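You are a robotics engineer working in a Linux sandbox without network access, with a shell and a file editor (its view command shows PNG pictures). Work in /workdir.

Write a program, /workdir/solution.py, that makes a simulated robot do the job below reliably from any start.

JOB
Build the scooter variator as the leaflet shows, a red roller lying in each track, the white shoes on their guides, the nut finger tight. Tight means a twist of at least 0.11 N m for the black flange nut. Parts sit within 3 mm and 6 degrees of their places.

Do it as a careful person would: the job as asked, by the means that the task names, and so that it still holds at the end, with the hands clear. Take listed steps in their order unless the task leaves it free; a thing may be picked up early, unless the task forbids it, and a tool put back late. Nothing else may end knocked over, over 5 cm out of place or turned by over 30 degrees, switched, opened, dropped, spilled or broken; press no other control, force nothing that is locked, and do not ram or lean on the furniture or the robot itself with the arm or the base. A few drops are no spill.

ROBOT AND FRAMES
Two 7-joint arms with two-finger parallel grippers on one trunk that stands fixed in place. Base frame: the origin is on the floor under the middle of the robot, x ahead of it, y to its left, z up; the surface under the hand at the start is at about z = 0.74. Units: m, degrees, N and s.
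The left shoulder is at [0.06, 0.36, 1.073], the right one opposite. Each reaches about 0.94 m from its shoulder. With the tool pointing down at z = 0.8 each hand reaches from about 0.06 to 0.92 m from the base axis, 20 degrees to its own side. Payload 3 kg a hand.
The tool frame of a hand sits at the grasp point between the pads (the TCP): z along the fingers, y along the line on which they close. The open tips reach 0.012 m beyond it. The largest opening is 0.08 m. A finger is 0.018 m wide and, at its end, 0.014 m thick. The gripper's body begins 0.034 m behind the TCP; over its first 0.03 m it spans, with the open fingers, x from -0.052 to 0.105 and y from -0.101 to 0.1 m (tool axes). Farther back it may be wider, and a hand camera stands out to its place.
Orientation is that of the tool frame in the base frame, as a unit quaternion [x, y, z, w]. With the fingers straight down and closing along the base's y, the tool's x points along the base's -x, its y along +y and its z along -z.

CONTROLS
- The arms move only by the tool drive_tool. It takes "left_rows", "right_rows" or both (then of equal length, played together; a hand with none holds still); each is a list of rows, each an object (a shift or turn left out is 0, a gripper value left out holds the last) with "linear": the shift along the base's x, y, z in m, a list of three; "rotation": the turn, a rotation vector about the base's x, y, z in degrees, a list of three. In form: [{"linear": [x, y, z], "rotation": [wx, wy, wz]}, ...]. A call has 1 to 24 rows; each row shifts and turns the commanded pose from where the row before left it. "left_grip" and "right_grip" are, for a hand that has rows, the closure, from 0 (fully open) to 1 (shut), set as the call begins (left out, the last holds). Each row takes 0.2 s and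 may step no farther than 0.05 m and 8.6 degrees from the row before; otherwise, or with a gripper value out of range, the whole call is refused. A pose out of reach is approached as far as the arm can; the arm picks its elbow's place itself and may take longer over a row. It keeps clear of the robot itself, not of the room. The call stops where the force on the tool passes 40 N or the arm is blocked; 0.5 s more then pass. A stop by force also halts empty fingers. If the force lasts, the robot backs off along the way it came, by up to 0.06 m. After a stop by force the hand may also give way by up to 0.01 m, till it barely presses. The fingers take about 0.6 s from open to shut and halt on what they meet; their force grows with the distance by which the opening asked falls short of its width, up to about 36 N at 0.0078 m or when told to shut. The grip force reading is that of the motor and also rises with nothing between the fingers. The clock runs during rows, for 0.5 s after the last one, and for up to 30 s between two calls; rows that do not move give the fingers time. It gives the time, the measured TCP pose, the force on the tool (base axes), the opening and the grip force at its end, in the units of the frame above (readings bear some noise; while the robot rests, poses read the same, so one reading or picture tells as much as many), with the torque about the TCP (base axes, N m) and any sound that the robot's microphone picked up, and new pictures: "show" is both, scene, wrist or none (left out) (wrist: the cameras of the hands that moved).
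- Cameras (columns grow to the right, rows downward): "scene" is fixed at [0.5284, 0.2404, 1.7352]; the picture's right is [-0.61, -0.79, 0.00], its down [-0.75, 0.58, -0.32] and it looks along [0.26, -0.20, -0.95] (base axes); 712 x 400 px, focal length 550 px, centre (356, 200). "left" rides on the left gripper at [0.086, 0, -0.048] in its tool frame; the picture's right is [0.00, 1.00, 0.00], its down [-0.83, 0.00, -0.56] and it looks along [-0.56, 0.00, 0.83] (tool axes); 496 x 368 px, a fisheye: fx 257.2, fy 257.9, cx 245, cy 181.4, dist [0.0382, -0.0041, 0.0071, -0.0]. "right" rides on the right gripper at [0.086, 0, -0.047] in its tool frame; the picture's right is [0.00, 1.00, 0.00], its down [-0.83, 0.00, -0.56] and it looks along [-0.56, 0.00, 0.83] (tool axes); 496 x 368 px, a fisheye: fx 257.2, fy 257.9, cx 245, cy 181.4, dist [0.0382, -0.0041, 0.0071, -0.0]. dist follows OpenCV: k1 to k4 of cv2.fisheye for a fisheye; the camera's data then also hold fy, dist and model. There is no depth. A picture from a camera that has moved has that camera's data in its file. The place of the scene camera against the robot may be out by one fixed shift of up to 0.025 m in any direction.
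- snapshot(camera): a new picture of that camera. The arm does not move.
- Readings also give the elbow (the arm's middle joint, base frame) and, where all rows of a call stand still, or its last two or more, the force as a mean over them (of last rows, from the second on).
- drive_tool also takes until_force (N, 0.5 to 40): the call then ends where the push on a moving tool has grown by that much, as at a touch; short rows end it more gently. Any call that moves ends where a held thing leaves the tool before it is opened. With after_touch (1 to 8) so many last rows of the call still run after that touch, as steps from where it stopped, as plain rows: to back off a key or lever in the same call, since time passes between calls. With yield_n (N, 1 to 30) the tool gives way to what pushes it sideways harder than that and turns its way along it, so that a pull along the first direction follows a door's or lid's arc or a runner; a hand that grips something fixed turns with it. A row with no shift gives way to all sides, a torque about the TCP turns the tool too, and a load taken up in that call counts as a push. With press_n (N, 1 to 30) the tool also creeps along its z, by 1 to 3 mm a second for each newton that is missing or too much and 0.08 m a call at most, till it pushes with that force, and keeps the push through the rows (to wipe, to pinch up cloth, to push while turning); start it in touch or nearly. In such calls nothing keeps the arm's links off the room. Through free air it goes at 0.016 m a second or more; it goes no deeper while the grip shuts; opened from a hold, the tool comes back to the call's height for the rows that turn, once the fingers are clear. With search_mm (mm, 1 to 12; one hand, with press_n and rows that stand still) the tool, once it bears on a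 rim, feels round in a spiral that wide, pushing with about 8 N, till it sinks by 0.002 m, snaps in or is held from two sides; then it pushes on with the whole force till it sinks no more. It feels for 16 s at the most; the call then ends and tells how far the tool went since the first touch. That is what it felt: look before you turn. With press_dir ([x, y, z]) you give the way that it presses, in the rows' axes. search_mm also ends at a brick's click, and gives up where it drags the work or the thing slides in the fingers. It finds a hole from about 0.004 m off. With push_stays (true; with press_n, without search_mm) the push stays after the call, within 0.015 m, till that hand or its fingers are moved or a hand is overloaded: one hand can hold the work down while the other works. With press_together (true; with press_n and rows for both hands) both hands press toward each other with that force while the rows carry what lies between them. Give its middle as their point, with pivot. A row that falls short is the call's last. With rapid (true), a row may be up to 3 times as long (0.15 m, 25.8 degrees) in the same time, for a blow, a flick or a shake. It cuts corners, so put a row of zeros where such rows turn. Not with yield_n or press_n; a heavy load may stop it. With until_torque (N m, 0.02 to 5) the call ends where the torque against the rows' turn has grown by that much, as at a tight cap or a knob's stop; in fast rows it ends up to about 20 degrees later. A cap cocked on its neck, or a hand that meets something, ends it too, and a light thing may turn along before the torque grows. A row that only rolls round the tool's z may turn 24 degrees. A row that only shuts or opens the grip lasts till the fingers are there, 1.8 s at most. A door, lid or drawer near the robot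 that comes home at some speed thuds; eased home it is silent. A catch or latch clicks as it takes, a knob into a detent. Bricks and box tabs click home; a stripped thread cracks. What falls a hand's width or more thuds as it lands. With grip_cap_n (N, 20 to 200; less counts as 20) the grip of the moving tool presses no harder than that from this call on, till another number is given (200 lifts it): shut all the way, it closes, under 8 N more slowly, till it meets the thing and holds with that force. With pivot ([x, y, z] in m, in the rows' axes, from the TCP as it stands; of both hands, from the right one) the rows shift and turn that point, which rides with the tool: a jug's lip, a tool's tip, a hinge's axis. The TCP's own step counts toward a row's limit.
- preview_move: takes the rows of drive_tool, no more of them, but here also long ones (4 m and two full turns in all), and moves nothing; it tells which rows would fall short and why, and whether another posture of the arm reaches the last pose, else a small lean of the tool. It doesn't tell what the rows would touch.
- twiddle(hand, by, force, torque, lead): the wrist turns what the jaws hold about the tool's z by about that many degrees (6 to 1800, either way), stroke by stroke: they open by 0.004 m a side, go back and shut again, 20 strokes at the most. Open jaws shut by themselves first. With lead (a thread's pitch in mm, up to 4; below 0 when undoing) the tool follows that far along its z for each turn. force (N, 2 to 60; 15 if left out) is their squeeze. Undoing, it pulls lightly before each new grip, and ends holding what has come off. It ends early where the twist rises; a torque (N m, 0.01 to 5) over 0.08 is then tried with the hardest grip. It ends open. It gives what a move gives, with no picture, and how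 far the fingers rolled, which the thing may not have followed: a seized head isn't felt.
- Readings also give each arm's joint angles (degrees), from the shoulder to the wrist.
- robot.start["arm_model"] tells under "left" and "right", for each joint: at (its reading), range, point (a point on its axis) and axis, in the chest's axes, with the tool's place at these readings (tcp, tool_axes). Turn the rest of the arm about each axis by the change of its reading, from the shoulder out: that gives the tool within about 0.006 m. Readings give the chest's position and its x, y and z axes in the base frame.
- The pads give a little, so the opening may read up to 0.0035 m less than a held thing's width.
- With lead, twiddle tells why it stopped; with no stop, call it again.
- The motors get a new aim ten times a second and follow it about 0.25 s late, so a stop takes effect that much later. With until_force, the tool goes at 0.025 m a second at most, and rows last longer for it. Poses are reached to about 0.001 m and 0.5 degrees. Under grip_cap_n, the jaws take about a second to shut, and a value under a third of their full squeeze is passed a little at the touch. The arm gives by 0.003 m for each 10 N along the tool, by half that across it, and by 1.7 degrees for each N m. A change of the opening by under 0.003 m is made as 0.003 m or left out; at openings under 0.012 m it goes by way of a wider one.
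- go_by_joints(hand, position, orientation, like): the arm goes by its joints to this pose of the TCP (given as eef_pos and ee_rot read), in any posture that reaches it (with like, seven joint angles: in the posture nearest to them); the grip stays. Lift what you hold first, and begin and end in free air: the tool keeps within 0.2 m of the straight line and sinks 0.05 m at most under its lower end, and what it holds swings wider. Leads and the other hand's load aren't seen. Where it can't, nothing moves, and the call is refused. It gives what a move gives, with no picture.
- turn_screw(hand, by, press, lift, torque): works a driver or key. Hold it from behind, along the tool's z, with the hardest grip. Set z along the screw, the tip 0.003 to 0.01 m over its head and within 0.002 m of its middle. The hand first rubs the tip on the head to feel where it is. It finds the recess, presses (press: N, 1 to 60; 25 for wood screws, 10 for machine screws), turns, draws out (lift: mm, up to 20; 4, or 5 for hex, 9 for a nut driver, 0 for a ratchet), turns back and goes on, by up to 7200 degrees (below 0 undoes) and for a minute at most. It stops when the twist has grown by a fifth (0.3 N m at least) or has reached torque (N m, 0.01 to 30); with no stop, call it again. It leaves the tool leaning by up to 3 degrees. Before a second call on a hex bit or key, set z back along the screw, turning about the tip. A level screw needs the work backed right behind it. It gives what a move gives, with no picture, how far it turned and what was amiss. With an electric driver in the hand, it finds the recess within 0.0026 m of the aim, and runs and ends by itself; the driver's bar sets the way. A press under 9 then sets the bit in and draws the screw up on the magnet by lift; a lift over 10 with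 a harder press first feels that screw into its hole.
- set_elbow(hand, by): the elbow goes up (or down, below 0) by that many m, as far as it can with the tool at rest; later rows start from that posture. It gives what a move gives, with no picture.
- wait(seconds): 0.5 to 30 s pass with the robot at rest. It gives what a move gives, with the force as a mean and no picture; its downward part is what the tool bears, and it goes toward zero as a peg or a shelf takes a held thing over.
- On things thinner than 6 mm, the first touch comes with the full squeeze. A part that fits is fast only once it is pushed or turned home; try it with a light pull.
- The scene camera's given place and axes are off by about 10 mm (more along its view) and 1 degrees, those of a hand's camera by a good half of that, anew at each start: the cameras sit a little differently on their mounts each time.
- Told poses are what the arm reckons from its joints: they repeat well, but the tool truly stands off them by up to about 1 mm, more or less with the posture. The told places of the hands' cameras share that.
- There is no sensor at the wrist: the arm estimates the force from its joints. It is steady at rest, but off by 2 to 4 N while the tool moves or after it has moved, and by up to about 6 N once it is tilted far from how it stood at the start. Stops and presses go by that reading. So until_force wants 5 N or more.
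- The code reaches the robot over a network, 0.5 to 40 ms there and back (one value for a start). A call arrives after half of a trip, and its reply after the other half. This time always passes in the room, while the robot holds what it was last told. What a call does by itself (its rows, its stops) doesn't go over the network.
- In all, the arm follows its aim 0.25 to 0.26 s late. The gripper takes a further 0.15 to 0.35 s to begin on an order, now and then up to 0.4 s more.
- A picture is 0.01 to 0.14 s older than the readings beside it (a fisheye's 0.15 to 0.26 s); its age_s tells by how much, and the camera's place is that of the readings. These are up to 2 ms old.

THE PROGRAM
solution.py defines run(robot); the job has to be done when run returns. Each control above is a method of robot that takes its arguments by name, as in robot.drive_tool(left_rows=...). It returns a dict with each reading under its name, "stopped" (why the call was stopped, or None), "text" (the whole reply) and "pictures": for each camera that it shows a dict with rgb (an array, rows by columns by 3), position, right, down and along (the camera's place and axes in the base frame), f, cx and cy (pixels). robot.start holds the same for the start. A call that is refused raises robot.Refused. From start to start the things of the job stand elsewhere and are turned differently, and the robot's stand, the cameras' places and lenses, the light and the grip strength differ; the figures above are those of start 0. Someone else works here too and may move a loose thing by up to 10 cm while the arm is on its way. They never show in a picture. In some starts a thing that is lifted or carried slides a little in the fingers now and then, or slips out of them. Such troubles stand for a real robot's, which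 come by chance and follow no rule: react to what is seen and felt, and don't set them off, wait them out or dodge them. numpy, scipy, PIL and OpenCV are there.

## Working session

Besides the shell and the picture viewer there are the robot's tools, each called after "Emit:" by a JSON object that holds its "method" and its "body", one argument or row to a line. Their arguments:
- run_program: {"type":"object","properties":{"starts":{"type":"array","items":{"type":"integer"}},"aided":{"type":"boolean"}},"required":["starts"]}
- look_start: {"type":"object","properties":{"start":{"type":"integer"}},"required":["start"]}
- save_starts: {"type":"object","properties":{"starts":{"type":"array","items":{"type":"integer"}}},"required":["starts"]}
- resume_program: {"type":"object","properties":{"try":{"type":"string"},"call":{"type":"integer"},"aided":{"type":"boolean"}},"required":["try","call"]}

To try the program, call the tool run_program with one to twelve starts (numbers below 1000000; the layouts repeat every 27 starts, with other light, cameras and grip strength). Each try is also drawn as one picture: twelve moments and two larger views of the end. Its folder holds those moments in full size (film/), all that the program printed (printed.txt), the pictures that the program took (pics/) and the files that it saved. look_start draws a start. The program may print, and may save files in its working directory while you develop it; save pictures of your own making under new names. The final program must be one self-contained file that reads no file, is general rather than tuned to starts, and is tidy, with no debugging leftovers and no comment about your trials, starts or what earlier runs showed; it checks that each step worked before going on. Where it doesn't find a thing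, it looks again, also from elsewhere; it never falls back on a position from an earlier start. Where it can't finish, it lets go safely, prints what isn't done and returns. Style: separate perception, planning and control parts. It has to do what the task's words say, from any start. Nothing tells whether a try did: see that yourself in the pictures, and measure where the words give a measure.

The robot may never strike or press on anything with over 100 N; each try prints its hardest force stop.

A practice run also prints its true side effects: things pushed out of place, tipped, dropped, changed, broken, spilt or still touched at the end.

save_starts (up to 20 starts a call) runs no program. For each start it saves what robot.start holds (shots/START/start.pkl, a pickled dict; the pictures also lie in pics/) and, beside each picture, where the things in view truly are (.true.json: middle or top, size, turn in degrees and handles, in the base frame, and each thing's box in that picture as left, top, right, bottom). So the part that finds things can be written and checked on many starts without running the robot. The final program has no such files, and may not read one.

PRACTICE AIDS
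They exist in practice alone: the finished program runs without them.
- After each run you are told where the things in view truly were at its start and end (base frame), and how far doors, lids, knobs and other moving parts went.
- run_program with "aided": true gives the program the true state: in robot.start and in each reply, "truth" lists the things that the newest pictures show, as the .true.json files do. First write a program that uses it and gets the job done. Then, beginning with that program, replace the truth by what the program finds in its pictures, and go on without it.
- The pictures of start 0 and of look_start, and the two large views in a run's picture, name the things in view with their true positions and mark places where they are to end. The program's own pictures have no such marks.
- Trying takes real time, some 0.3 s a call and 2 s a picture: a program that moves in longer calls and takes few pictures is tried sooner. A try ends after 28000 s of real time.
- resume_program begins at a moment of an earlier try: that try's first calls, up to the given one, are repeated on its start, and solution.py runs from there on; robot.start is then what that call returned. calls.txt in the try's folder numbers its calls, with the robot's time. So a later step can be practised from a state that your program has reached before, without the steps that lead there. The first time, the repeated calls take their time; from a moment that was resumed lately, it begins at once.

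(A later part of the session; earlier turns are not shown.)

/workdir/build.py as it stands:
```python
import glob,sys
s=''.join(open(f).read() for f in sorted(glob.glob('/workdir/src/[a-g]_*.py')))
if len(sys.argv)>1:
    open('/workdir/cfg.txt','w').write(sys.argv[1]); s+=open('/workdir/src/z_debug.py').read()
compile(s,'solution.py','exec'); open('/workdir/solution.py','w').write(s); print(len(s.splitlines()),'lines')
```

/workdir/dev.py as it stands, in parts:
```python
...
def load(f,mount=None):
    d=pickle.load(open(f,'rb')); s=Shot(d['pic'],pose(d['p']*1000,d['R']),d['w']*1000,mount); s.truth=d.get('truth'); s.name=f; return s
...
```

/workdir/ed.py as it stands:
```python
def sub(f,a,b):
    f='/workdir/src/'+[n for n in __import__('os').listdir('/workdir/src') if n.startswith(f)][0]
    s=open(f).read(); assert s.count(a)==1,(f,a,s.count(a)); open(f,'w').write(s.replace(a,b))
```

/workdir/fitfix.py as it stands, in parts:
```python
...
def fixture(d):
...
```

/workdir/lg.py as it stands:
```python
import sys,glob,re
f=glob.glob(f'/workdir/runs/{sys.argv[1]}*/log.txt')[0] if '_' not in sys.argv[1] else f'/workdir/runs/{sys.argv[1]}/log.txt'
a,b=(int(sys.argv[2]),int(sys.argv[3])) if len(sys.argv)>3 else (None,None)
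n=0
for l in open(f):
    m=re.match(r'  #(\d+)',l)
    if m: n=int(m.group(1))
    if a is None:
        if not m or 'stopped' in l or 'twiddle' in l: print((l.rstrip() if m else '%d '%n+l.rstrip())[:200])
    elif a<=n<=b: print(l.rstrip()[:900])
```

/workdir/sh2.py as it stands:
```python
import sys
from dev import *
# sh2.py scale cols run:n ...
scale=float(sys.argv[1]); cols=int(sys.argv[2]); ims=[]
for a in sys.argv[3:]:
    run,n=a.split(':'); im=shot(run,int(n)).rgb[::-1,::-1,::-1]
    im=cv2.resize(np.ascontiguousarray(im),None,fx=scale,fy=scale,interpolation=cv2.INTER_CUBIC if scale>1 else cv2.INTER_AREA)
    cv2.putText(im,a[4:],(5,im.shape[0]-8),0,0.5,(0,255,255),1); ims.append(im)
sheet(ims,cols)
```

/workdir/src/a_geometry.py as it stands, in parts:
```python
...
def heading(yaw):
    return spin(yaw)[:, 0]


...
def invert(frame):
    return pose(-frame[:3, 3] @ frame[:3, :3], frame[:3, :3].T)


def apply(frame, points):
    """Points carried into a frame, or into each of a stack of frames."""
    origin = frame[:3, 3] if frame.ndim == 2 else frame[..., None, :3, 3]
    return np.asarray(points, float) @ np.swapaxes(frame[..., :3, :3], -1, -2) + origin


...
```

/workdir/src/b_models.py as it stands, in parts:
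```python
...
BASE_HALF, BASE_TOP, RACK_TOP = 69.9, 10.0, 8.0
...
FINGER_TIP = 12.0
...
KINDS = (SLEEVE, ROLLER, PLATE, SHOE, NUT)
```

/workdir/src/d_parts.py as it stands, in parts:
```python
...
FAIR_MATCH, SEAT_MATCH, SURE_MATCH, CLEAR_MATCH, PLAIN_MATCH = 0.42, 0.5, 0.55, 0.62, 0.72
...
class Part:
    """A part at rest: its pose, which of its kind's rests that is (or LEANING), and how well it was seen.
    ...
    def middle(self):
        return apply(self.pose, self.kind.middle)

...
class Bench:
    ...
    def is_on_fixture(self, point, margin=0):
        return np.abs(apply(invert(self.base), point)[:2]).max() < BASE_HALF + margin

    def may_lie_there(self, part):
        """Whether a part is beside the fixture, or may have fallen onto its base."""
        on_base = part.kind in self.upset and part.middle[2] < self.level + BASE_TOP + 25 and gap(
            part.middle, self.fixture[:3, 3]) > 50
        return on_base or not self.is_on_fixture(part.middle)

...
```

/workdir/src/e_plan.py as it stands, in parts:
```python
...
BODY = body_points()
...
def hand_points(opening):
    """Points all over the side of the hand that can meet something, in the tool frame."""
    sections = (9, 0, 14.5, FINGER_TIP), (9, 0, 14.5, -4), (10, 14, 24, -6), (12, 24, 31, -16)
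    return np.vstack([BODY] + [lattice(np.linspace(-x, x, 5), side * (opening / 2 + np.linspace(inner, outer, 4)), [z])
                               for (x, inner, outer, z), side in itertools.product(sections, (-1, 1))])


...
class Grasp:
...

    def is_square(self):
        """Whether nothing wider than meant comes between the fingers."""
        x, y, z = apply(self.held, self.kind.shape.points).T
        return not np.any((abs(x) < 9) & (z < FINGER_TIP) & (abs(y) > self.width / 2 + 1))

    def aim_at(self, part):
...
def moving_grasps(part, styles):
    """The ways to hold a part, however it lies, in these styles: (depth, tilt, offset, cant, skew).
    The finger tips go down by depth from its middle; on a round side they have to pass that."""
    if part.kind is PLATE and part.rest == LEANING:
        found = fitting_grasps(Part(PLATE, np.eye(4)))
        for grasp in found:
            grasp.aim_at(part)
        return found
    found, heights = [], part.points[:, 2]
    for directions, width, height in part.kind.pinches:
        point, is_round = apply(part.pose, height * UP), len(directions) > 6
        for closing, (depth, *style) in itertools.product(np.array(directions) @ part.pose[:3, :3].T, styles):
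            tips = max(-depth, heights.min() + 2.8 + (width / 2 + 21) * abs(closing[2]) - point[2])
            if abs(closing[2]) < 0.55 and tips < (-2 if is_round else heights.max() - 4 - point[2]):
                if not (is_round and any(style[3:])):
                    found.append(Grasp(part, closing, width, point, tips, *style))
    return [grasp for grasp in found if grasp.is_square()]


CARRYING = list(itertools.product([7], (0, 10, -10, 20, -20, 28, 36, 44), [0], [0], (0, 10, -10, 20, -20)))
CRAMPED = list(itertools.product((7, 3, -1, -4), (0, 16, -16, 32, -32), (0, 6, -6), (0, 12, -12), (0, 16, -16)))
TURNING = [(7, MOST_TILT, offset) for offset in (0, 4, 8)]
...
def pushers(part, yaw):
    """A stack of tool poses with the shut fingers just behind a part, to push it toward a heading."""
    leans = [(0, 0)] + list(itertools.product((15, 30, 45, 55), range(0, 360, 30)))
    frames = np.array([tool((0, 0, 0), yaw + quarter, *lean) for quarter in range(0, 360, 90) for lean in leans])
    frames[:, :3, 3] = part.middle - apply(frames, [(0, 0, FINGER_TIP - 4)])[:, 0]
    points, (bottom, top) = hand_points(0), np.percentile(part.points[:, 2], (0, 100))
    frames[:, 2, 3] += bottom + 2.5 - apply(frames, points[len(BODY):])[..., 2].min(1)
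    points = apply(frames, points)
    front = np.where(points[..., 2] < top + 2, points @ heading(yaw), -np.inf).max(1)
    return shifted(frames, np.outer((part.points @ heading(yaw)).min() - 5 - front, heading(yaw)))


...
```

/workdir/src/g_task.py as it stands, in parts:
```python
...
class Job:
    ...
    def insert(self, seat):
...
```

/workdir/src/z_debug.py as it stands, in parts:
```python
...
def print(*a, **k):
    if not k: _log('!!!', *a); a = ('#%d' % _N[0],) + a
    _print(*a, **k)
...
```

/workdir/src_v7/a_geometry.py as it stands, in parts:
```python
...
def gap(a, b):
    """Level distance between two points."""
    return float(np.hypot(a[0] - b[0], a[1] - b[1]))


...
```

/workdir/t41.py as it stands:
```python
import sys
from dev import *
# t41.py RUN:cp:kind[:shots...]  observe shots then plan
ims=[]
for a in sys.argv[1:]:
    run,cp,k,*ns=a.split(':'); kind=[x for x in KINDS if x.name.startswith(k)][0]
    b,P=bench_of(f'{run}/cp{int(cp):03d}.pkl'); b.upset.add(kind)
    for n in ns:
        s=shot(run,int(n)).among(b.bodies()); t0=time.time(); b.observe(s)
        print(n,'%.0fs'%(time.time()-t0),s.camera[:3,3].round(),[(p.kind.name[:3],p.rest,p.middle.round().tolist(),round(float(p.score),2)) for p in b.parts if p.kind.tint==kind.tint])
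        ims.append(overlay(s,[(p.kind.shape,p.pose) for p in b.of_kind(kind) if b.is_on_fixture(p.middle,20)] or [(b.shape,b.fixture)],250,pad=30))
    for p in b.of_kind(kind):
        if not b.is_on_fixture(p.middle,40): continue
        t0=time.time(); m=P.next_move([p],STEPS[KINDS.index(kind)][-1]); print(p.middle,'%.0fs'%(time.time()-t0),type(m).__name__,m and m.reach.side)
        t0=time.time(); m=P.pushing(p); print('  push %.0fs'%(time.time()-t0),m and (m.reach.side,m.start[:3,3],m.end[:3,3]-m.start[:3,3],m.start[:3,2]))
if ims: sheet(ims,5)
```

```bash
cd /workdir; cat > t44.py <<'E'
from dev import *
def bite(g):
    y=apply(g.held,g.kind.shape.points)[:,1]; y=y-(y.min()+y.max())/2; out=[]
    points=apply(invert(g.pose)@g.part_pose,g.kind.shape.points)
    for side in (-1,1):
        rim=points[abs(side*y-g.width/2)<1]
        x,_,z=np.linspace(rim,rim.mean(0),5).T
        out.append(np.minimum(9-abs(x),FINGER_TIP-z).max())
    return min(out)
for k in KINDS:
  for rest in range(len(k.rests)):
    p=Part(k,k.rests[rest][0],rest)
    row=[]
    for name,st in (('carry',CARRYING),('turn',TURNING),('cramp',CRAMPED)):
        gs=moving_grasps(p,st); b=np.array([bite(g) for g in gs] or [0])
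        row.append('%s n=%d min %.1f <3:%d <4:%d'%(name,len(gs),b.min(),(b<3).sum(),(b<4).sum()))
        if name!='cramp': row.append(str({(g.width,g.tilt,g.offset) for g,v in zip(gs,b) if v<3}))
    print(k.name,rest,*row,sep=' | ')
E
python t44.py
```

```text
sleeve | 0 | carry n=288 min 7.8 <3:0 <4:0 | set() | turn n=108 min 3.8 <3:0 <4:24 | set() | cramp n=3240 min 2.9 <3:48 <4:472
sleeve | 1 | carry n=128 min 0.7 <3:20 <4:38 | {(24, -20, 0), (24, 44, 0), (24, 28, 0), (24, 36, 0), (24, 20, 0)} | turn n=24 min 1.6 <3:12 <4:12 | {(24, 52, 8), (24, 52, 4), (24, 52, 0)} | cramp n=1620 min -3.4 <3:632 <4:826
roller | 0 | carry n=96 min 4.7 <3:0 <4:0 | set() | turn n=12 min 4.4 <3:0 <4:0 | set() | cramp n=1260 min -1.9 <3:304 <4:448
roller | 1 | carry n=288 min 7.0 <3:0 <4:0 | set() | turn n=108 min 4.3 <3:0 <4:0 | set() | cramp n=3240 min 2.9 <3:48 <4:192
ramp plate | 0 | carry n=288 min 5.5 <3:0 <4:0 | set() | turn n=108 min 2.4 <3:8 <4:20 | {(24, 52, 8)} | cramp n=3240 min -1.9 <3:1192 <4:1812
shoe | 0 | carry n=160 min 6.9 <3:0 <4:0 | set() | turn n=12 min 7.4 <3:0 <4:0 | set() | cramp n=1620 min -0.4 <3:300 <4:432
shoe | 1 | carry n=160 min 4.9 <3:0 <4:0 | set() | turn n=12 min 5.1 <3:0 <4:0 | set() | cramp n=2160 min -5.0 <3:1022 <4:1258
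shoe | 2 | carry n=160 min 6.3 <3:0 <4:0 | set() | turn n=12 min 5.1 <3:0 <4:0 | set() | cramp n=1620 min -2.6 <3:280 <4:516
shoe | 3 | carry n=160 min 6.8 <3:0 <4:0 | set() | turn n=12 min 6.0 <3:0 <4:0 | set() | cramp n=1620 min -0.9 <3:142 <4:378
shoe | 4 | carry n=160 min 6.7 <3:0 <4:0 | set() | turn n=12 min 6.0 <3:0 <4:0 | set() | cramp n=2160 min -5.3 <3:654 <4:848
shoe | 5 | carry n=160 min 6.7 <3:0 <4:0 | set() | turn n=12 min 6.0 <3:0 <4:0 | set() | cramp n=2160 min -5.3 <3:654 <4:848
nut | 0 | carry n=240 min 5.4 <3:0 <4:0 | set() | turn n=18 min 4.1 <3:0 <4:0 | set() | cramp n=1620 min -1.8 <3:624 <4:924
nut | 1 | carry n=288 min 5.0 <3:0 <4:0 | set() | turn n=108 min 2.2 <3:12 <4:36 | {(24, 52, 8)} | cramp n=3240 min -2.7 <3:1800 <4:2208
nut | 2 | carry n=36 min 3.9 <3:0 <4:4 | set() | turn n=6 min 1.9 <3:2 <4:3 | {(24, 52, 8)} | cramp n=684 min -3.7 <3:492 <4:576
```

```bash
cd /workdir; cat > /tmp/e.py <<'E'
import sys; sys.path.insert(0,'/workdir')
from ed import sub
sub('e','''    def is_square(self):
        """Whether nothing wider than meant comes between the fingers."""
        x, y, z = apply(self.held, self.kind.shape.points).T
        return not np.any((abs(x) < 9) & (z < FINGER_TIP) & (abs(y) > self.width / 2 + 1))
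''','''    def is_sound(self):
        """Whether both pads reach well onto the part's sides, with nothing wider between the fingers."""
        x, y, z = apply(self.held, self.kind.shape.points).T
        beyond = abs(y - (y.min() + y.max()) / 2) - self.width / 2
        if np.any((abs(x) < 9) & (z < FINGER_TIP) & (beyond > 1)):
            return False
        points = apply(invert(self.pose) @ self.part_pose, self.kind.shape.points)
        rims = [points[(abs(beyond) < 1) & (side * y > 0)] for side in (-1, 1)]
        sides = [np.linspace(rim, rim.mean(0), 5) for rim in rims]
        return all(np.minimum(9 - abs(side[..., 0]), FINGER_TIP - side[..., 2]).max() > 3 for side in sides)
''')
sub('e','grasp.is_square()','grasp.is_sound()')
sub('e','''    points, (bottom, top) = hand_points(0), np.percentile(part.points[:, 2], (0, 100))
    frames[:, 2, 3] += bottom + 2.5 - apply(frames, points[len(BODY):])[..., 2].min(1)
    points = apply(frames, points)
    front = np.where(points[..., 2] < top + 2, points @ heading(yaw), -np.inf).max(1)
''','''    fingers, (bottom, top) = hand_points(0)[len(BODY):], np.percentile(part.points[:, 2], (0, 100))
    frames[:, 2, 3] += bottom + 2.5 - apply(frames, fingers)[..., 2].min(1)
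    frames = frames[apply(frames, BODY)[..., 2].min(1) > top + 5]
    fingers = apply(frames, fingers)
    front = np.where(fingers[..., 2] < top + 2, fingers @ heading(yaw), -np.inf).max(1)
''')
sub('d','''        on_base = part.kind in self.upset and part.middle[2] < self.level + BASE_TOP + 25 and gap(
            part.middle, self.fixture[:3, 3]) > 50
        return on_base or not self.is_on_fixture(part.middle)''','''        on_base = part.middle[2] < self.level + BASE_TOP + 25 and gap(part.middle, self.fixture[:3, 3]) > 50
        return not self.is_on_fixture(part.middle) or on_base and part.kind in self.upset and part.score > SEAT_MATCH''')
E
python /tmp/e.py; python t44.py 2>&1 | cut -c1-150 | tail -15; python t41.py 040_start57:446:shoe 040_start55:433:shoe:437:441
```

```text
shoe | 2 | carry n=160 min 6.3 <3:0 <4:0 | set() | turn n=12 min 5.1 <3:0 <4:0 | set() | cramp n=1340 min 3.0 <3:0 <4:236
shoe | 3 | carry n=160 min 6.8 <3:0 <4:0 | set() | turn n=12 min 6.0 <3:0 <4:0 | set() | cramp n=1478 min 3.1 <3:0 <4:236
shoe | 4 | carry n=160 min 6.7 <3:0 <4:0 | set() | turn n=12 min 6.0 <3:0 <4:0 | set() | cramp n=1506 min 3.0 <3:0 <4:194
shoe | 5 | carry n=160 min 6.7 <3:0 <4:0 | set() | turn n=12 min 6.0 <3:0 <4:0 | set() | cramp n=1506 min 3.0 <3:0 <4:194
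nut | 0 | carry n=240 min 5.4 <3:0 <4:0 | set() | turn n=18 min 4.1 <3:0 <4:0 | set() | cramp n=996 min 3.0 <3:0 <4:300
nut | 1 | carry n=288 min 5.0 <3:0 <4:0 | set() | turn n=96 min 3.1 <3:0 <4:24 | set() | cramp n=1440 min 3.2 <3:0 <4:408
Traceback (most recent call last):
  File "/workdir/t44.py", line 15, in <module>
    gs=moving_grasps(p,st); b=np.array([bite(g) for g in gs] or [0])
  File "<string>", line 1416, in moving_grasps
  File "<string>", line 1379, in is_sound
  File "<string>", line 1379, in <genexpr>
ValueError: zero-size array to reduction operation maximum which has no identity
[846.64 -26.46 747.86] 1s NoneType None
  push 0s NoneTraceback (most recent call last):
  File "/workdir/t41.py", line 9, in <module>
    s=shot(run,int(n)).among(b.bodies()); t0=time.time(); b.observe(s)
      ~~~~^^^^^^^^^^^^
  File "/workdir/dev.py", line 22, in shot
    d=pickle.load(open(f,'rb')); s=Shot(d['pic'],d['hand'],d['opening'],d['mount'],d['wood']); s.d=d; s.fixture=d['fixture']; s.kind=KN.get(d['kind']); s.held=d['held']
                  ~~~~^^^^^^^^
FileNotFoundError: [Errno 2] No such file or directory: '/workdir/runs/040_start55/s437.pkl'
```

```bash
cd /workdir; cat > /tmp/e.py <<'E'
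import sys; sys.path.insert(0,'/workdir')
from ed import sub
sub('e','''        beyond = abs(y - (y.min() + y.max()) / 2) - self.width / 2
        if np.any((abs(x) < 9) & (z < FINGER_TIP) & (beyond > 1)):
            return False
        points = apply(invert(self.pose) @ self.part_pose, self.kind.shape.points)
        rims = [points[(abs(beyond) < 1) & (side * y > 0)] for side in (-1, 1)]
''','''        y -= (y.min() + y.max()) / 2
        if np.any((abs(x) < 9) & (z < FINGER_TIP) & (abs(y) > self.width / 2 + 1)):
            return False
        points = apply(invert(self.pose) @ self.part_pose, self.kind.shape.points)
        rims = [points[abs(y - side * self.width / 2) < 1] for side in (-1, 1)]
''')
E
python /tmp/e.py; python t44.py 2>&1 | cut -c1-150 | tail -3; ls runs/040_start55/ | grep pkl | tail -22 | tr '\n' ' '; python lg.py 040_start55 | sed -n '/^433/,$p' | head -20
```

```text
nut | 0 | carry n=240 min 5.4 <3:0 <4:0 | set() | turn n=18 min 4.1 <3:0 <4:0 | set() | cramp n=996 min 3.0 <3:0 <4:300
nut | 1 | carry n=288 min 5.0 <3:0 <4:0 | set() | turn n=96 min 3.1 <3:0 <4:24 | set() | cramp n=1440 min 3.2 <3:0 <4:408
nut | 2 | carry n=128 min 3.4 <3:0 <4:10 | set() | turn n=16 min 3.6 <3:0 <4:3 | set() | cramp n=1180 min 3.0 <3:0 <4:226
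s687.pkl s689.pkl s691.pkl s696.pkl s699.pkl s702.pkl s705.pkl s708.pkl s710.pkl s712.pkl s714.pkl s716.pkl s718.pkl s723.pkl s725.pkl s727.pkl s732.pkl s736.pkl s739.pkl s742.pkl s745.pkl s747.pkl 433  fixture -0.5 -0.7 0.0 / 0.0 0.0 -0.1 0.69
433  evidence shoe 120 1 0.85
433 === fit shoe 240 call 433 clock 906.3
433 pick right shoe -1 566.0 -190.9 753.5 w18 yaw 57 tilt -32 cant 0 skew 16 off -6 stretch 406
445  seen nothing
447 inspect 644.8 -219.0 740.5 260
447 known: nut(792,-206,746)0.77
449 inspect 644.8 -59.0 740.5 260
449 known: nut(792,-206,746)0.77
451 inspect 644.8 -379.0 740.5 260
451 known: nut(792,-206,746)0.77
454 inspect 644.8 61.0 740.5 260
454 known: nut(792,-206,746)0.77
458 inspect 874.8 -219.0 740.5 260
458 known: nut(792,-206,746)0.77
460 inspect 874.8 -59.0 740.5 260
460 known: nut(792,-206,746)0.77
462 inspect 874.8 -379.0 740.5 260
462 known: nut(792,-206,746)0.77
466 inspect 644.8 181.0 740.5 260
```

```bash
cd /workdir; python t41.py 040_start55:433:shoe:454:468:470 040_start57:446:shoe; ls runs/040_start58/cp* | tr '\n' ' '; python build.py "{'cp':'runs/040_start55/cp433.pkl','attempts':3}"
```

```text
454 1s [ 647.   58. 1000.] [('nut', 0, [792.0, -206.0, 746.0], 0.77), ('sho', -1, [557.0, -174.0, 753.0], 0.74), ('sho', -1, [566.0, -191.0, 754.0], 0.72), ('sho', 3, [751.0, -2.0, 758.0], 0.57)]
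runs/040_start58/cp041.pkl runs/040_start58/cp052.pkl runs/040_start58/cp061.pkl runs/040_start58/cp159.pkl runs/040_start58/cp168.pkl runs/040_start58/cp176.pkl runs/040_start58/cp196.pkl runs/040_start58/cp215.pkl runs/040_start58/cp234.pkl runs/040_start58/cp253.pkl runs/040_start58/cp287.pkl runs/040_start58/cp295.pkl runs/040_start58/cp304.pkl runs/040_start58/cp312.pkl runs/040_start58/cp322.pkl runs/040_start58/cp357.pkl runs/040_start58/cp399.pkl runs/040_start58/cp408.pkl runs/040_start58/cp420.pkl runs/040_start58/cp438.pkl runs/040_start58/cp452.pkl runs/040_start58/cp469.pkl runs/040_start58/cp481.pkl runs/040_start58/cp495.pkl runs/040_start58/cp509.pkl runs/040_start58/cp534.pkl runs/040_start58/cp550.pkl runs/040_start58/cp624.pkl runs/040_start58/cp675.pkl runs/040_start58/cp747.pkl runs/040_start58/cp771.pkl runs/040_start58/cp779.pkl 2420 linesTraceback (most recent call last):
  File "/workdir/t41.py", line 9, in <module>
    s=shot(run,int(n)).among(b.bodies()); t0=time.time(); b.observe(s)
      ~~~~^^^^^^^^^^^^
  File "/workdir/dev.py", line 22, in shot
    d=pickle.load(open(f,'rb')); s=Shot(d['pic'],d['hand'],d['opening'],d['mount'],d['wood']); s.d=d; s.fixture=d['fixture']; s.kind=KN.get(d['kind']); s.held=d['held']
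                  ~~~~^^^^^^^^
FileNotFoundError: [Errno 2] No such file or directory: '/workdir/runs/040_start55/s468.pkl'
```

```bash
cd /workdir; python sh2.py 1.5 2 040_start55:454 040_start55:445 040_start55:447 040_start55:442
```

```text
Traceback (most recent call last):
  File "/workdir/sh2.py", line 6, in <module>
    run,n=a.split(':'); im=shot(run,int(n)).rgb[::-1,::-1,::-1]
                           ~~~~^^^^^^^^^^^^
  File "/workdir/dev.py", line 22, in shot
    d=pickle.load(open(f,'rb')); s=Shot(d['pic'],d['hand'],d['opening'],d['mount'],d['wood']); s.d=d; s.fixture=d['fixture']; s.kind=KN.get(d['kind']); s.held=d['held']
                  ~~~~^^^^^^^^
FileNotFoundError: [Errno 2] No such file or directory: '/workdir/runs/040_start55/s442.pkl'
```

View /workdir/tmp/a.png

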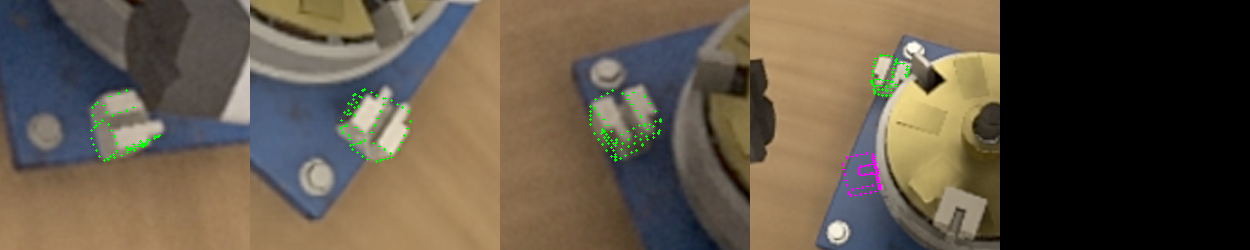

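```bash
cd /workdir; python sh2.py 1.4 2 040_start55:454 040_start55:445 040_start55:447 040_start55:449
```

```text
(no output)
```

View /workdir/tmp/a.png

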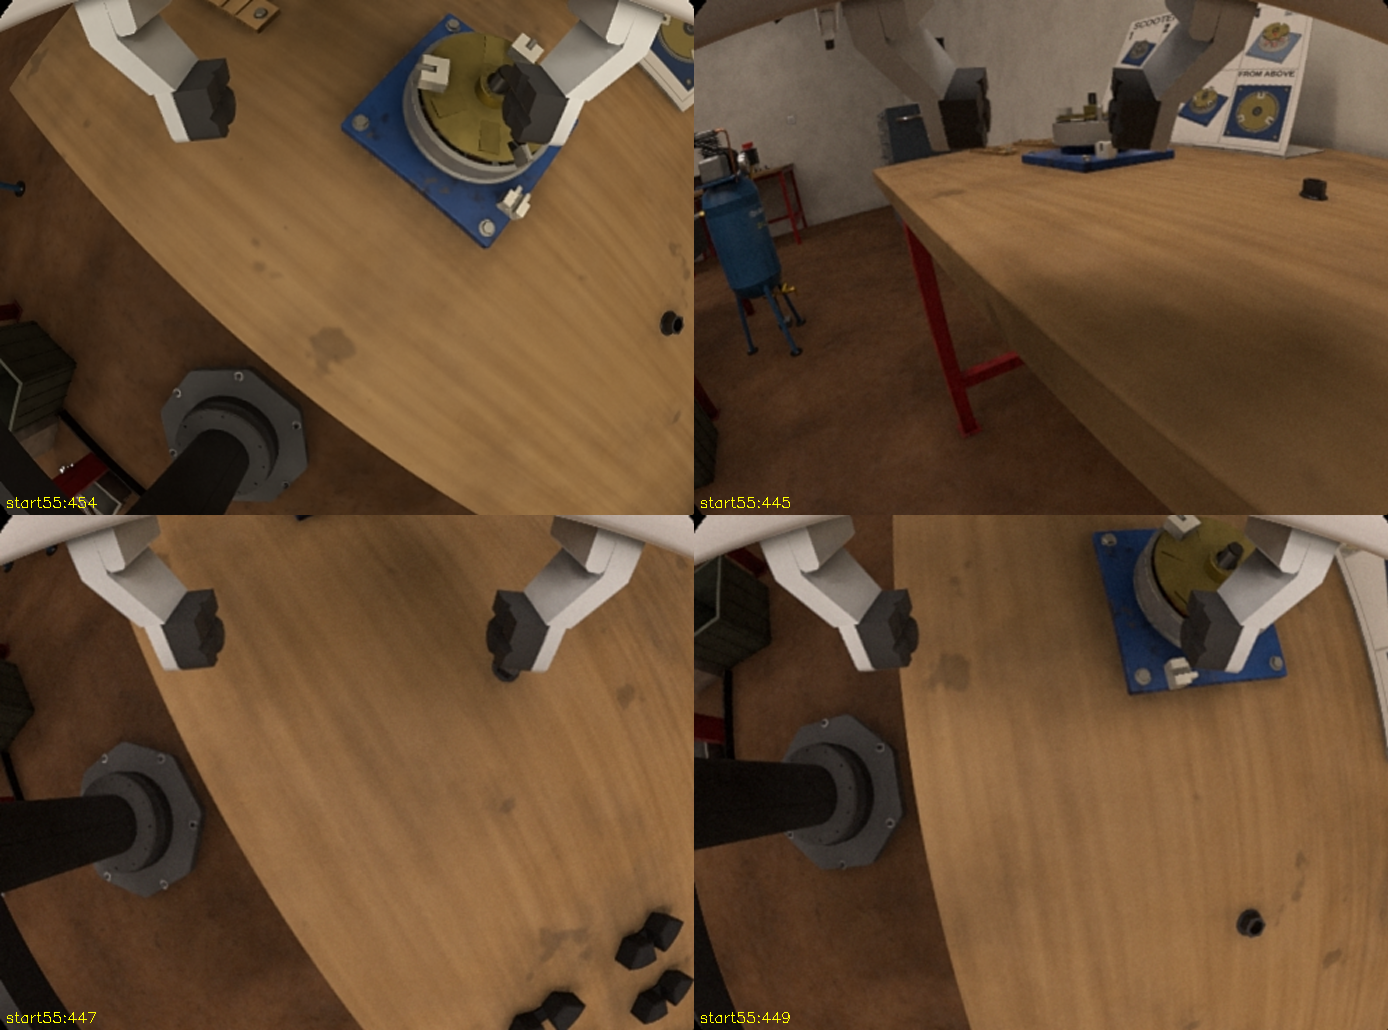

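```bash
cd /workdir; python lg.py 040_start55 | grep -n -m3 -B2 'sho-1(5' | cut -c1-200
```

```text
(no output)
```

```bash
cd /workdir; grep -n -m4 -B3 '(56[0-9],-19\|(55[0-9],-17' runs/040_start55/log.txt | cut -c1-220; python lg.py 040_start55 | grep 'known\|inspect' | cut -c1-160 | head -30
```

```text
34 known: rol(764,305,757)0.78 rol(854,331,757)0.74 rol(755,332,757)0.77 rol(854,281,757)0.74 rol(759,352,757)0.76 rol(851,381,757)0.73 sle(766,-120,761)0.68 nu
57 inspect 706.0 -55.2 771.5 230
57 known: nut(792,-206,746)0.77 sho(719,-230,750)0.75 sho(652,-206,750)0.68 sho(691,-110,750)0.68 sle(712,-61,761)0.90
65 known: nut(792,-206,746)0.77 sho(719,-230,750)0.75 sho(652,-206,750)0.68 sho(691,-110,750)0.68 sle(712,-61,761)0.90
288 inspect 783.5 10.3 840.1 230
288 known: nut(792,-206,746)0.77 sho(719,-230,750)0.75 sho(652,-206,750)0.68
296 known: nut(792,-206,746)0.77 sho(719,-230,750)0.75 sho(652,-206,750)0.68
385 inspect 757.7 83.7 849.2 230
385 known: nut(792,-206,746)0.77 sho3(577,2,748)0.55
389 known: nut(792,-206,746)0.77 sho3(577,2,748)0.55
447 inspect 644.8 -219.0 740.5 260
447 known: nut(792,-206,746)0.77
449 inspect 644.8 -59.0 740.5 260
449 known: nut(792,-206,746)0.77
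451 inspect 644.8 -379.0 740.5 260
451 known: nut(792,-206,746)0.77
454 inspect 644.8 61.0 740.5 260
454 known: nut(792,-206,746)0.77
458 inspect 874.8 -219.0 740.5 260
458 known: nut(792,-206,746)0.77
460 inspect 874.8 -59.0 740.5 260
460 known: nut(792,-206,746)0.77
462 inspect 874.8 -379.0 740.5 260
462 known: nut(792,-206,746)0.77
466 inspect 644.8 181.0 740.5 260
466 known: nut(792,-206,746)0.77
469 inspect 874.8 61.0 740.5 260
469 known: nut(792,-206,746)0.77
471 inspect 874.8 181.0 740.5 260
471 known: nut(792,-206,746)0.77
```

```bash
cd /workdir; python lg.py 040_start55 | sed -n '/^385 inspect/,/^433 pick/p' | cut -c1-170 | grep -v fixture; ls runs/040_start55/s3[89]* runs/040_start55/s4[0-3]* | xargs -n1 basename | tr '\n' ' '
```

```text
385 inspect 757.7 83.7 849.2 230
385 known: nut(792,-206,746)0.77 sho3(577,2,748)0.55
389  evidence shoe 0 2 0.83
389  evidence shoe 120 2 0.21
389  evidence shoe 240 2 0.15
389  seen nothing
389 compared
389 known: nut(792,-206,746)0.77 sho3(577,2,748)0.55
389 === fit shoe 120 call 389 clock 777.8
389 pick left shoe 3 576.6 1.8 748.5 w18 yaw -150 tilt 52 cant 0 skew 0 off 4 stretch 524
400  seen shoe 3 575.5 1.0 748.5 0.65 true 1.5 -1.0 -0.5 yaw 32
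403 put left shoe 0 612.8 1.0 750.5
  #405 l 5 til_force=6 | 617.6 8.7 758.3 F 2.0 -0.3 -0.3 w17.4 stopped in row 5 (left hand): the force on the tool changed by as much as was asked; the c
407 pick left shoe 0 612.8 1.0 750.5 w18 yaw -120 tilt 0 cant 0 skew 0 off 0 stretch 580
418  seen shoe 0 612.8 1.5 750.0 0.77 true 1.2 -0.5 -1.0 yaw 60
422  gripped -0.2 0.1 0.0 / 0.1 0.1 -0.1 0.82 true 0.7 -1.1 -1.3 yaw 60
424  in hand 0.0 0.0 0.0 / 0.1 0.0 -0.1 0.89 true 0.9 -0.3 -1.5 yaw 120
426  in hand -0.0 0.0 0.0 / 0.1 0.0 -0.1 0.88 true 0.7 -0.5 -1.4 yaw 120
433  evidence shoe 120 1 0.85
433 === fit shoe 240 call 433 clock 906.3
433 pick right shoe -1 566.0 -190.9 753.5 w18 yaw 57 tilt -32 cant 0 skew 16 off -6 stretch 406
s385.pkl s387.pkl s389.pkl s391.pkl s393.pkl s396.pkl s398.pkl s400.pkl s409.pkl s411.pkl s414.pkl s416.pkl s418.pkl s422.pkl s424.pkl s426.pkl s433.pkl s436.pkl s438.pkl 
```

```bash
cd /workdir; python - <<'E'
import pickle,glob
for f in sorted(glob.glob('runs/040_start55/s3[89]*')+glob.glob('runs/040_start55/s4[0-3]*')):
    d=pickle.load(open(f,'rb')); print(f[-7:-4],[(p[0][:3],p[2],p[1][:2,3].round().tolist()) for p in d['parts'] if p[0]=='shoe'])
E
python sh2.py 1.4 2 040_start55:398 040_start55:400 040_start55:416 040_start55:418
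```

```text
385 []
387 [('sho', 3, [585.0, 7.0])]
389 [('sho', 3, [585.0, 7.0])]
391 [('sho', 3, [585.0, 7.0])]
393 [('sho', 3, [585.0, 7.0])]
396 [('sho', 3, [585.0, 7.0])]
398 [('sho', 3, [585.0, 7.0])]
400 [('sho', 3, [585.0, 7.0])]
409 [('sho', -1, [561.0, -175.0]), ('sho', -1, [559.0, -197.0]), ('sho', 0, [613.0, 1.0])]
411 [('sho', -1, [561.0, -175.0]), ('sho', -1, [559.0, -197.0]), ('sho', 0, [613.0, 1.0])]
414 [('sho', -1, [561.0, -175.0]), ('sho', -1, [559.0, -197.0]), ('sho', 0, [613.0, 1.0])]
416 [('sho', -1, [561.0, -175.0]), ('sho', -1, [559.0, -197.0]), ('sho', 0, [613.0, 1.0])]
418 [('sho', -1, [561.0, -175.0]), ('sho', -1, [559.0, -197.0]), ('sho', 0, [613.0, 1.0])]
422 [('sho', -1, [561.0, -175.0]), ('sho', -1, [559.0, -197.0])]
424 [('sho', -1, [561.0, -175.0]), ('sho', -1, [559.0, -197.0])]
426 [('sho', -1, [561.0, -175.0]), ('sho', -1, [559.0, -197.0])]
433 [('sho', -1, [561.0, -175.0]), ('sho', -1, [559.0, -197.0])]
436 [('sho', -1, [561.0, -175.0]), ('sho', -1, [559.0, -197.0])]
438 [('sho', -1, [561.0, -175.0]), ('sho', -1, [559.0, -197.0])]
```

View /workdir/tmp/a.png

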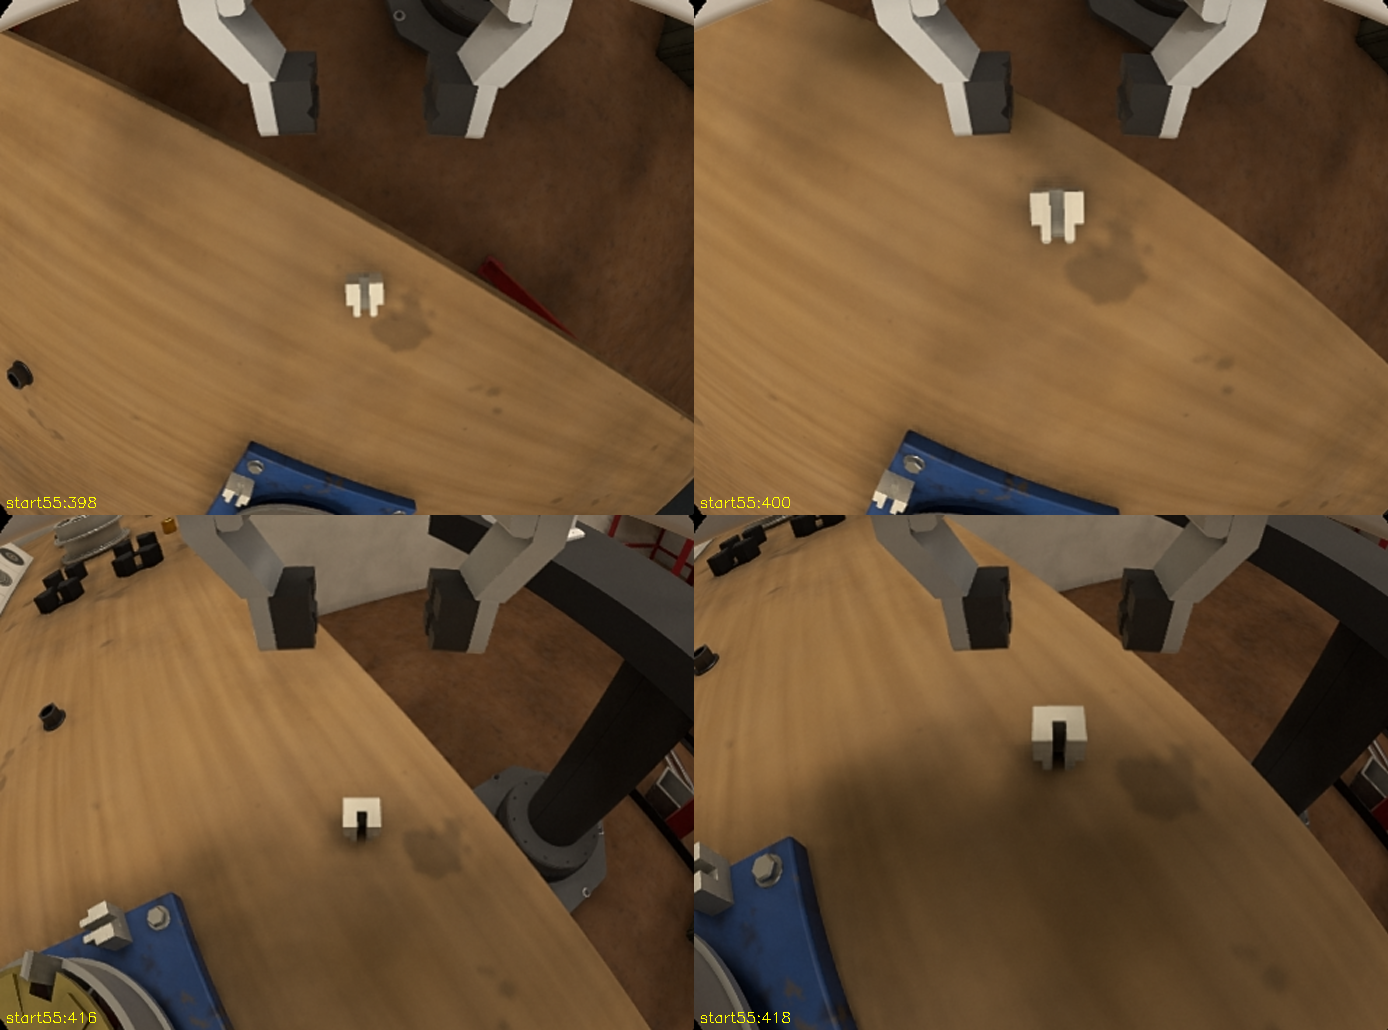

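```bash
cd /workdir; cat src/c_vision.py
```

```text
# ======================================================================================
# Perception: cameras and the fitting of shapes to pictures
# ======================================================================================

FIXED = 0.01


class Picture:
    """One picture with its lens. 'told' is the camera pose that the robot reports."""

    def __init__(self, data):
        self.rgb = np.ascontiguousarray(data["rgb"])
        self.image = cv2.GaussianBlur(self.rgb.astype(np.float32), (0, 0), 0.6)
        self.focal = np.array([data["f"], data.get("fy", data["f"])], float)
        self.centre = np.array([data["cx"], data["cy"]], float)
        self.dist = np.array(data["dist"], float) if data.get("model") == "fisheye" else None
        axes = np.array([data["right"], data["down"], data["along"]], float).T
        self.told = pose(np.array(data["position"]) * 1000, Rotation.from_matrix(axes).as_matrix())
        self._field = None
        self._near = np.ones(self.rgb.shape[:2], np.uint8)

    def _stretch(self, angle):
        return 1 + sum(k * angle ** (2 * i + 2) for i, k in enumerate(self.dist))

    def project(self, points):
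        """Pixels of points given in the camera frame."""
        if self.dist is None:
            scale = 1 / np.maximum(points[..., 2], 1e-6)
        else:
            radius = np.hypot(points[..., 0], points[..., 1]) + 1e-9
            angle = np.arctan2(radius, points[..., 2])
            scale = angle * self._stretch(np.minimum(angle, 1.4)) / radius
        return points[..., :2] * scale[..., None] * self.focal + self.centre

    def rays(self, pixels):
        """Directions, in the camera frame, of pixels."""
        flat = (np.asarray(pixels, float) - self.centre) / self.focal
        radius = np.linalg.norm(flat, axis=-1, keepdims=True) + 1e-9
        angle = np.arctan(radius)
        if self.dist is not None:
            for _ in range(8):
                angle = radius / self._stretch(angle)
        return np.concatenate([flat / radius * np.sin(angle), np.cos(angle)], -1)

    def inside(self, pixels, margin=5):
        return np.all((pixels > margin) & (pixels < np.array(self.rgb.shape[1::-1]) - 1 - margin), -1)

    def from_above(self, camera, centre, half, step):
        """The picture laid onto the level plane through centre, and each cell's place."""
        ticks = np.arange(-half, half + step, step)
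        places = np.stack([*np.meshgrid(centre[0] + ticks, centre[1] + ticks, indexing="ij"),
                           np.full((len(ticks),) * 2, centre[2])], -1)
        pixels = self.project(apply(invert(camera), places)).astype(np.float32)
        return cv2.remap(self.image, pixels[..., 0], pixels[..., 1], cv2.INTER_LINEAR), places

    def edge_field(self):
        """Per pixel, the edge direction as a doubled angle; length 1 on a clear edge, 0 off it."""
        if self._field is None:
            image = cv2.GaussianBlur(np.sqrt(self.image + 6) * 20, (0, 0), 0.6)
            gx, gy = (cv2.Sobel(image, cv2.CV_32F, *order, scale=1 / 8) for order in ((1, 0), (0, 1)))
            xx, yy, xy = (cv2.GaussianBlur(a.mean(-1), (0, 0), 0.6) for a in (gx * gx, gy * gy, gx * gy))
            floor = 4 + 2 * np.median(xx + yy)
            self._field = np.stack([xx - yy, 2 * xy], -1) / (xx + yy + floor)[..., None]
        return self._field

    def nearest_edges(self, pixels, normals, reach):
        """Offset along each normal to the likeliest edge within reach, and how far to trust it."""
        steps = np.arange(-reach - 1.5, reach + 1.51, 0.5)
        across = normals[:, ::-1] * [-1, 1]
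        profile = 0
        for side in (-1, 0, 1):
            grid = ((pixels + side * across)[:, None] + steps[:, None] * normals[:, None]).astype(np.float32)
            profile += cv2.remap(self.image, grid[..., 0], grid[..., 1], cv2.INTER_CUBIC,
                                 borderMode=cv2.BORDER_REPLICATE) / 3
        slope = np.sqrt(((profile[:, 2:] - profile[:, :-2]) ** 2).mean(-1))
        slope *= cv2.remap(self._near, grid[:, 1:-1, 0], grid[:, 1:-1, 1], cv2.INTER_NEAREST)
        before, here, after, steps = slope[:, :-2], slope[:, 1:-1], slope[:, 2:], steps[2:-2]
        merit = ((here >= before) & (here > after)) * np.sqrt(here) * np.exp(-0.5 * (steps / (0.6 * reach)) ** 2)
        best = np.arange(len(pixels)), merit.argmax(1)
        bend = np.minimum(before[best] - 2 * here[best] + after[best], -1e-6)
        trust = (merit[best] > 0) * np.clip((here[best] - 2) / 6, 0, 1)
        return (trust > 0) * (steps[best[1]] + 0.25 * (before[best] - after[best]) / bend), trust


class Shot(Picture):
    """A hand camera's picture, with the hand's pose and opening, the camera's place on the hand
    and the colour in which it shows the bench."""

    def __init__(self, data, hand, opening, mount=None, wood=None):
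        super().__init__(data)
        self.hand, self.opening, self.wood = hand, opening, wood
        self.mount = invert(hand) @ self.told if mount is None else mount
        self.blockers = [(finger_shape(opening), hand)]
        self._red = None

    @property
    def camera(self):
        return self.hand @ self.mount

    def among(self, bodies):
        """The same shot, known to have these posed shapes in view besides the fingers."""
        shot = copy.copy(self)
        shot.blockers, shot._red = self.blockers[:1] + bodies, None
        return shot

    def within(self, mask):
        """The same shot, with its edges counting only in and next to a mask."""
        shot = self.among(self.blockers[1:])
        shot._near = cv2.dilate(mask.astype(np.uint8), np.ones((7, 7)))
        shot._field = self.edge_field() * shot._near[..., None]
        return shot

    def for_kind(self, kind):
        """The shot as it shows this kind of part best: for a red one, blind to grey and to wood."""
        if kind.tint != "red":
            return self
        if self._red is None:
            self._red = copy.copy(self)
            self._red.image = np.clip(self.image @ np.float32([[1.6] * 3, [-3.0] * 3, [1.4] * 3]) + 70, 0, 400)
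            self._red._field = None
        return self._red

    def pixels(self, points):
        return self.project(apply(invert(self.camera), points))

    def sharpness(self, point):
        """Pixels to the mm at a point."""
        return self.focal[0] / np.linalg.norm(point - self.camera[:3, 3])

    def on_plane(self, pixels, origin, normal=UP):
        eye, rays = self.camera[:3, 3], self.rays(pixels) @ self.camera[:3, :3].T
        return eye + rays * (((origin - eye) @ normal) / (rays @ normal))[..., None]

    def sees(self, points, own=None):
        """Which of these points lie in the picture with nothing known, but their own shape, in front of them."""
        clear = self.inside(self.pixels(points))
        for shape, frame in self.blockers:
            if shape is not own:
                back = invert(frame)
                clear &= ~shape.hides(apply(back, points), apply(back, self.camera[:3, 3]))
        return clear

    def trace(self, shape, local):
        """The visible edge points of a shape posed in the camera frame, their pixels and normals."""
        eye = invert(local)[:3, 3]
        points, tangents = shape.edges(eye, (self.camera @ local)[2, :3])
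        keep = ~shape.hides(points, eye)
        if shape.boxes or shape.tubes:
            keep &= self.sees(apply(self.camera @ local, points), shape)
        points, tangents = points[keep], tangents[keep]
        pixels = self.project(apply(local, points))
        along = self.project(apply(local, points + tangents)) - pixels
        return points, pixels, along[:, ::-1] * [-1, 1] / (np.linalg.norm(along, axis=1, keepdims=True) + 1e-9)

    def match(self, shape, frame, span=0):
        """How well the shape's edges agree with the picture (0 to 1), at the best shift within
        span pixels, and that shift; None if too little of the shape is in view."""
        _, pixels, normals = self.trace(shape, invert(self.camera) @ frame)
        if len(pixels) < 0.2 * len(shape.points):
            return None, np.zeros(2)
        field = cv2.copyMakeBorder(self.edge_field(), span, span, span, span, cv2.BORDER_CONSTANT)
        columns, rows = np.rint(np.clip(pixels, 0, np.array(self.rgb.shape[1::-1]) - 1)).astype(int).T
        windows = sliding_window_view(field, (2 * span + 1, 2 * span + 1), axis=(0, 1))[rows, columns]
        doubled = np.c_[normals[:, 0] ** 2 - normals[:, 1] ** 2, 2 * normals[:, 0] * normals[:, 1]]
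        scores = np.tensordot(doubled.astype(np.float32), windows, 2) / len(pixels)
        row, column = np.unravel_index(scores.argmax(), scores.shape)
        return float(scores.max()), np.array([column - span, row - span], float)


def align(sights, sigma, reaches, start=None):
    """Least-squares fit of shapes to the edges in pictures.

    sights holds (shot, shape, place), where place(x) is the shape's pose in the camera frame.
    x is drawn toward 0 by its prior spread sigma; reaches are the search widths, in pixels."""
    sigma = np.asarray(sigma, float)
    u = np.zeros(len(sigma)) if start is None else start / sigma
    for reach in reaches:
        slopes, misses, trusts = [np.zeros((0, len(u)))], [np.zeros(0)], [np.zeros(0)]
        for shot, shape, place in sights:
            points, pixels, normals = shot.trace(shape, place(u * sigma))
            if len(points) == 0:
                continue
            offsets, trust = shot.nearest_edges(pixels, normals, reach)
            moved = [shot.project(apply(place((u + step) * sigma), points)) for step in 1e-3 * np.eye(len(u))]
            slopes.append(((np.array(moved) - pixels) * normals).sum(-1).T * 1e3)
            misses.append(offsets)
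            trusts.append(trust)
        slope, miss, trust = np.vstack(slopes), np.concatenate(misses), np.concatenate(trusts)
        step = np.zeros(len(u))
        for k in range(12):
            weight = trust / (1 + ((slope @ step - miss) / max(0.6, 0.5 * reach * 0.8 ** k)) ** 2) ** 2
            step = np.linalg.solve(slope.T @ (slope * weight[:, None]) + np.eye(len(u)), slope.T @ (weight * miss) - u)
        u = u + step
    return u * sigma


def refine(shots, shape, frame, axes, sigma, reaches=(3, 2, 1.5)):
    """The pose of a shape fitted to the shots; sigma is its freedom along and about the given axes."""
    local = invert(axes) @ frame
    sights = [(shot, shape, lambda x, view=invert(shot.camera) @ axes: view @ nudged(np.eye(4), x) @ local)
              for shot in shots]
    return axes @ nudged(np.eye(4), align(sights, sigma, reaches)) @ local


def scan(shot, shape, frames, span, anchor=(0, 0, 0), normal=UP):
    """Each pose slid within its plane to where it suits the shot best: (score, pose), best first."""
    found = []
    for frame in frames:
        score, shift = shot.match(shape, frame, span)
        if score is not None:
            point = apply(frame, anchor)
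            found.append((score, shifted(frame, shot.on_plane(shot.pixels(point) + shift, point, normal) - point)))
    return sorted(found, key=lambda item: -item[0])


# ======================================================================================
# Perception: the fixture and the calibration of the hand cameras
# ======================================================================================


def is_blue(image):
    red, green, blue = np.moveaxis(image, -1, 0)
    return (blue > 1.45 * red + 6) & (blue > 1.1 * green)


def find_base(picture, camera, centre, half):
    """Rough pose of the blue base, found as a square of its size; None if there is none."""
    step = 2.0
    image, places = picture.from_above(camera, centre + BASE_TOP * UP, half, step)
    count, labels, stats, _ = cv2.connectedComponentsWithStats(
        cv2.morphologyEx(is_blue(image).astype(np.uint8), cv2.MORPH_CLOSE, np.ones((3, 3))))
    for label in sorted(range(1, count), key=lambda k: -stats[k, cv2.CC_STAT_AREA])[:4]:
        middle, sides, yaw = cv2.minAreaRect(places[labels == label][:, :2].astype(np.float32))
        if max(abs(side - 2 * BASE_HALF) for side in sides) < 22:
            return pose((*middle, centre[2]), spin(wrap(yaw, 90)))
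    return None


def mount_from_pads(shots):
    """The camera's place on the hand, as far as the fingers in its pictures tell it."""
    pads = [pad_shape(shot.opening) for shot in shots]
    nominal, best = shots[0].mount, (-1.0, None)
    for depth in np.arange(-12, 12.1, 2):
        guess = nominal @ pose((0, 0, depth))
        tip = apply(invert(guess), (8, 0, 4))
        shifts, scores = [], []
        for shot, shape in zip(shots, pads):
            score, shift = shot.match(shape, shot.camera @ invert(guess), 40)
            scores.append(score)
            shifts.append(shift)
        if np.mean(scores) > best[0]:
            seen = shots[0].rays(shots[0].project(tip) + np.median(shifts, 0)) * np.linalg.norm(tip)
            best = np.mean(scores), guess @ pose(tip - seen)
    sights = [(shot, shape, lambda x: invert(nudged(best[1], x))) for shot, shape in zip(shots, pads)]
    return nudged(best[1], align(sights, [4, 4, 4, 0.5, 0.5, 0.5], (4, 3, 2, 1.5)))


def calibrate(shots, fixture):
    """From shots of the bare fixture: the camera's place on the hand, the poses of the base and
    of the pulley, and how well they fit.

    Each shot may stand a little off the pose that the arm reports for it."""
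    mount = mount_from_pads(shots)
    for shot in shots:
        shot.mount = mount
    seen = [found[0][1] for found in (scan(shot, BASE, [fixture], 25, (0, 0, 25)) for shot in shots) if found]
    fixture = pose(np.median([frame[:3, 3] for frame in seen], 0), fixture[:3, :3])
    sigma = [3, 3, 3, 1, 1, 1] + [4, 4, 3, 0.15, 0.15, 3] + [0.25, 0.25, 0.25, 0.06, 0.06, 0.06] * len(shots)

    def fit(frames, reaches, start=None):
        sights = [(shot, pad_shape(shot.opening), lambda x: invert(nudged(mount, x))) for shot in shots]
        for (k, shot), (shape, frame) in itertools.product(enumerate(shots), frames):
            sights.append((shot, shape, lambda x, k=k, hand=shot.hand, frame=frame:
                           invert(nudged(hand, x[12 + 6 * k:]) @ nudged(mount, x)) @ nudged(fixture, x[6:]) @ frame))
        return align(sights, sigma, reaches, start)

    x = fit([(BASE, np.eye(4))], (7, 5, 3, 2))
    for shot in shots:
        shot.mount = nudged(mount, x)
    turns = [pose(rotation=spin(yaw)) for yaw in range(-60, 60, 2)]
    on_base = max(turns, key=lambda t: sum(shot.match(PULLEY, nudged(fixture, x[6:]) @ t, 1)[0] or 0 for shot in shots))
    pulley = nudged(fixture, x[6:]) @ on_base
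    pulley = refine(shots, PULLEY, pulley, pulley, [FIXED] * 5 + [2])
    on_base = pose(rotation=spin(bearing((invert(nudged(fixture, x[6:])) @ pulley)[:3, 0])))
    x = fit([(BASE, np.eye(4)), (PULLEY, on_base)], (2, 1.5), x)
    mount, base = nudged(mount, x), nudged(fixture, x[6:])
    for shot in shots:
        shot.mount = mount
    score = np.mean([shot.match(PULLEY, base @ on_base, 2)[0] or 0 for shot in shots])
    return mount, base, base @ on_base, score
```

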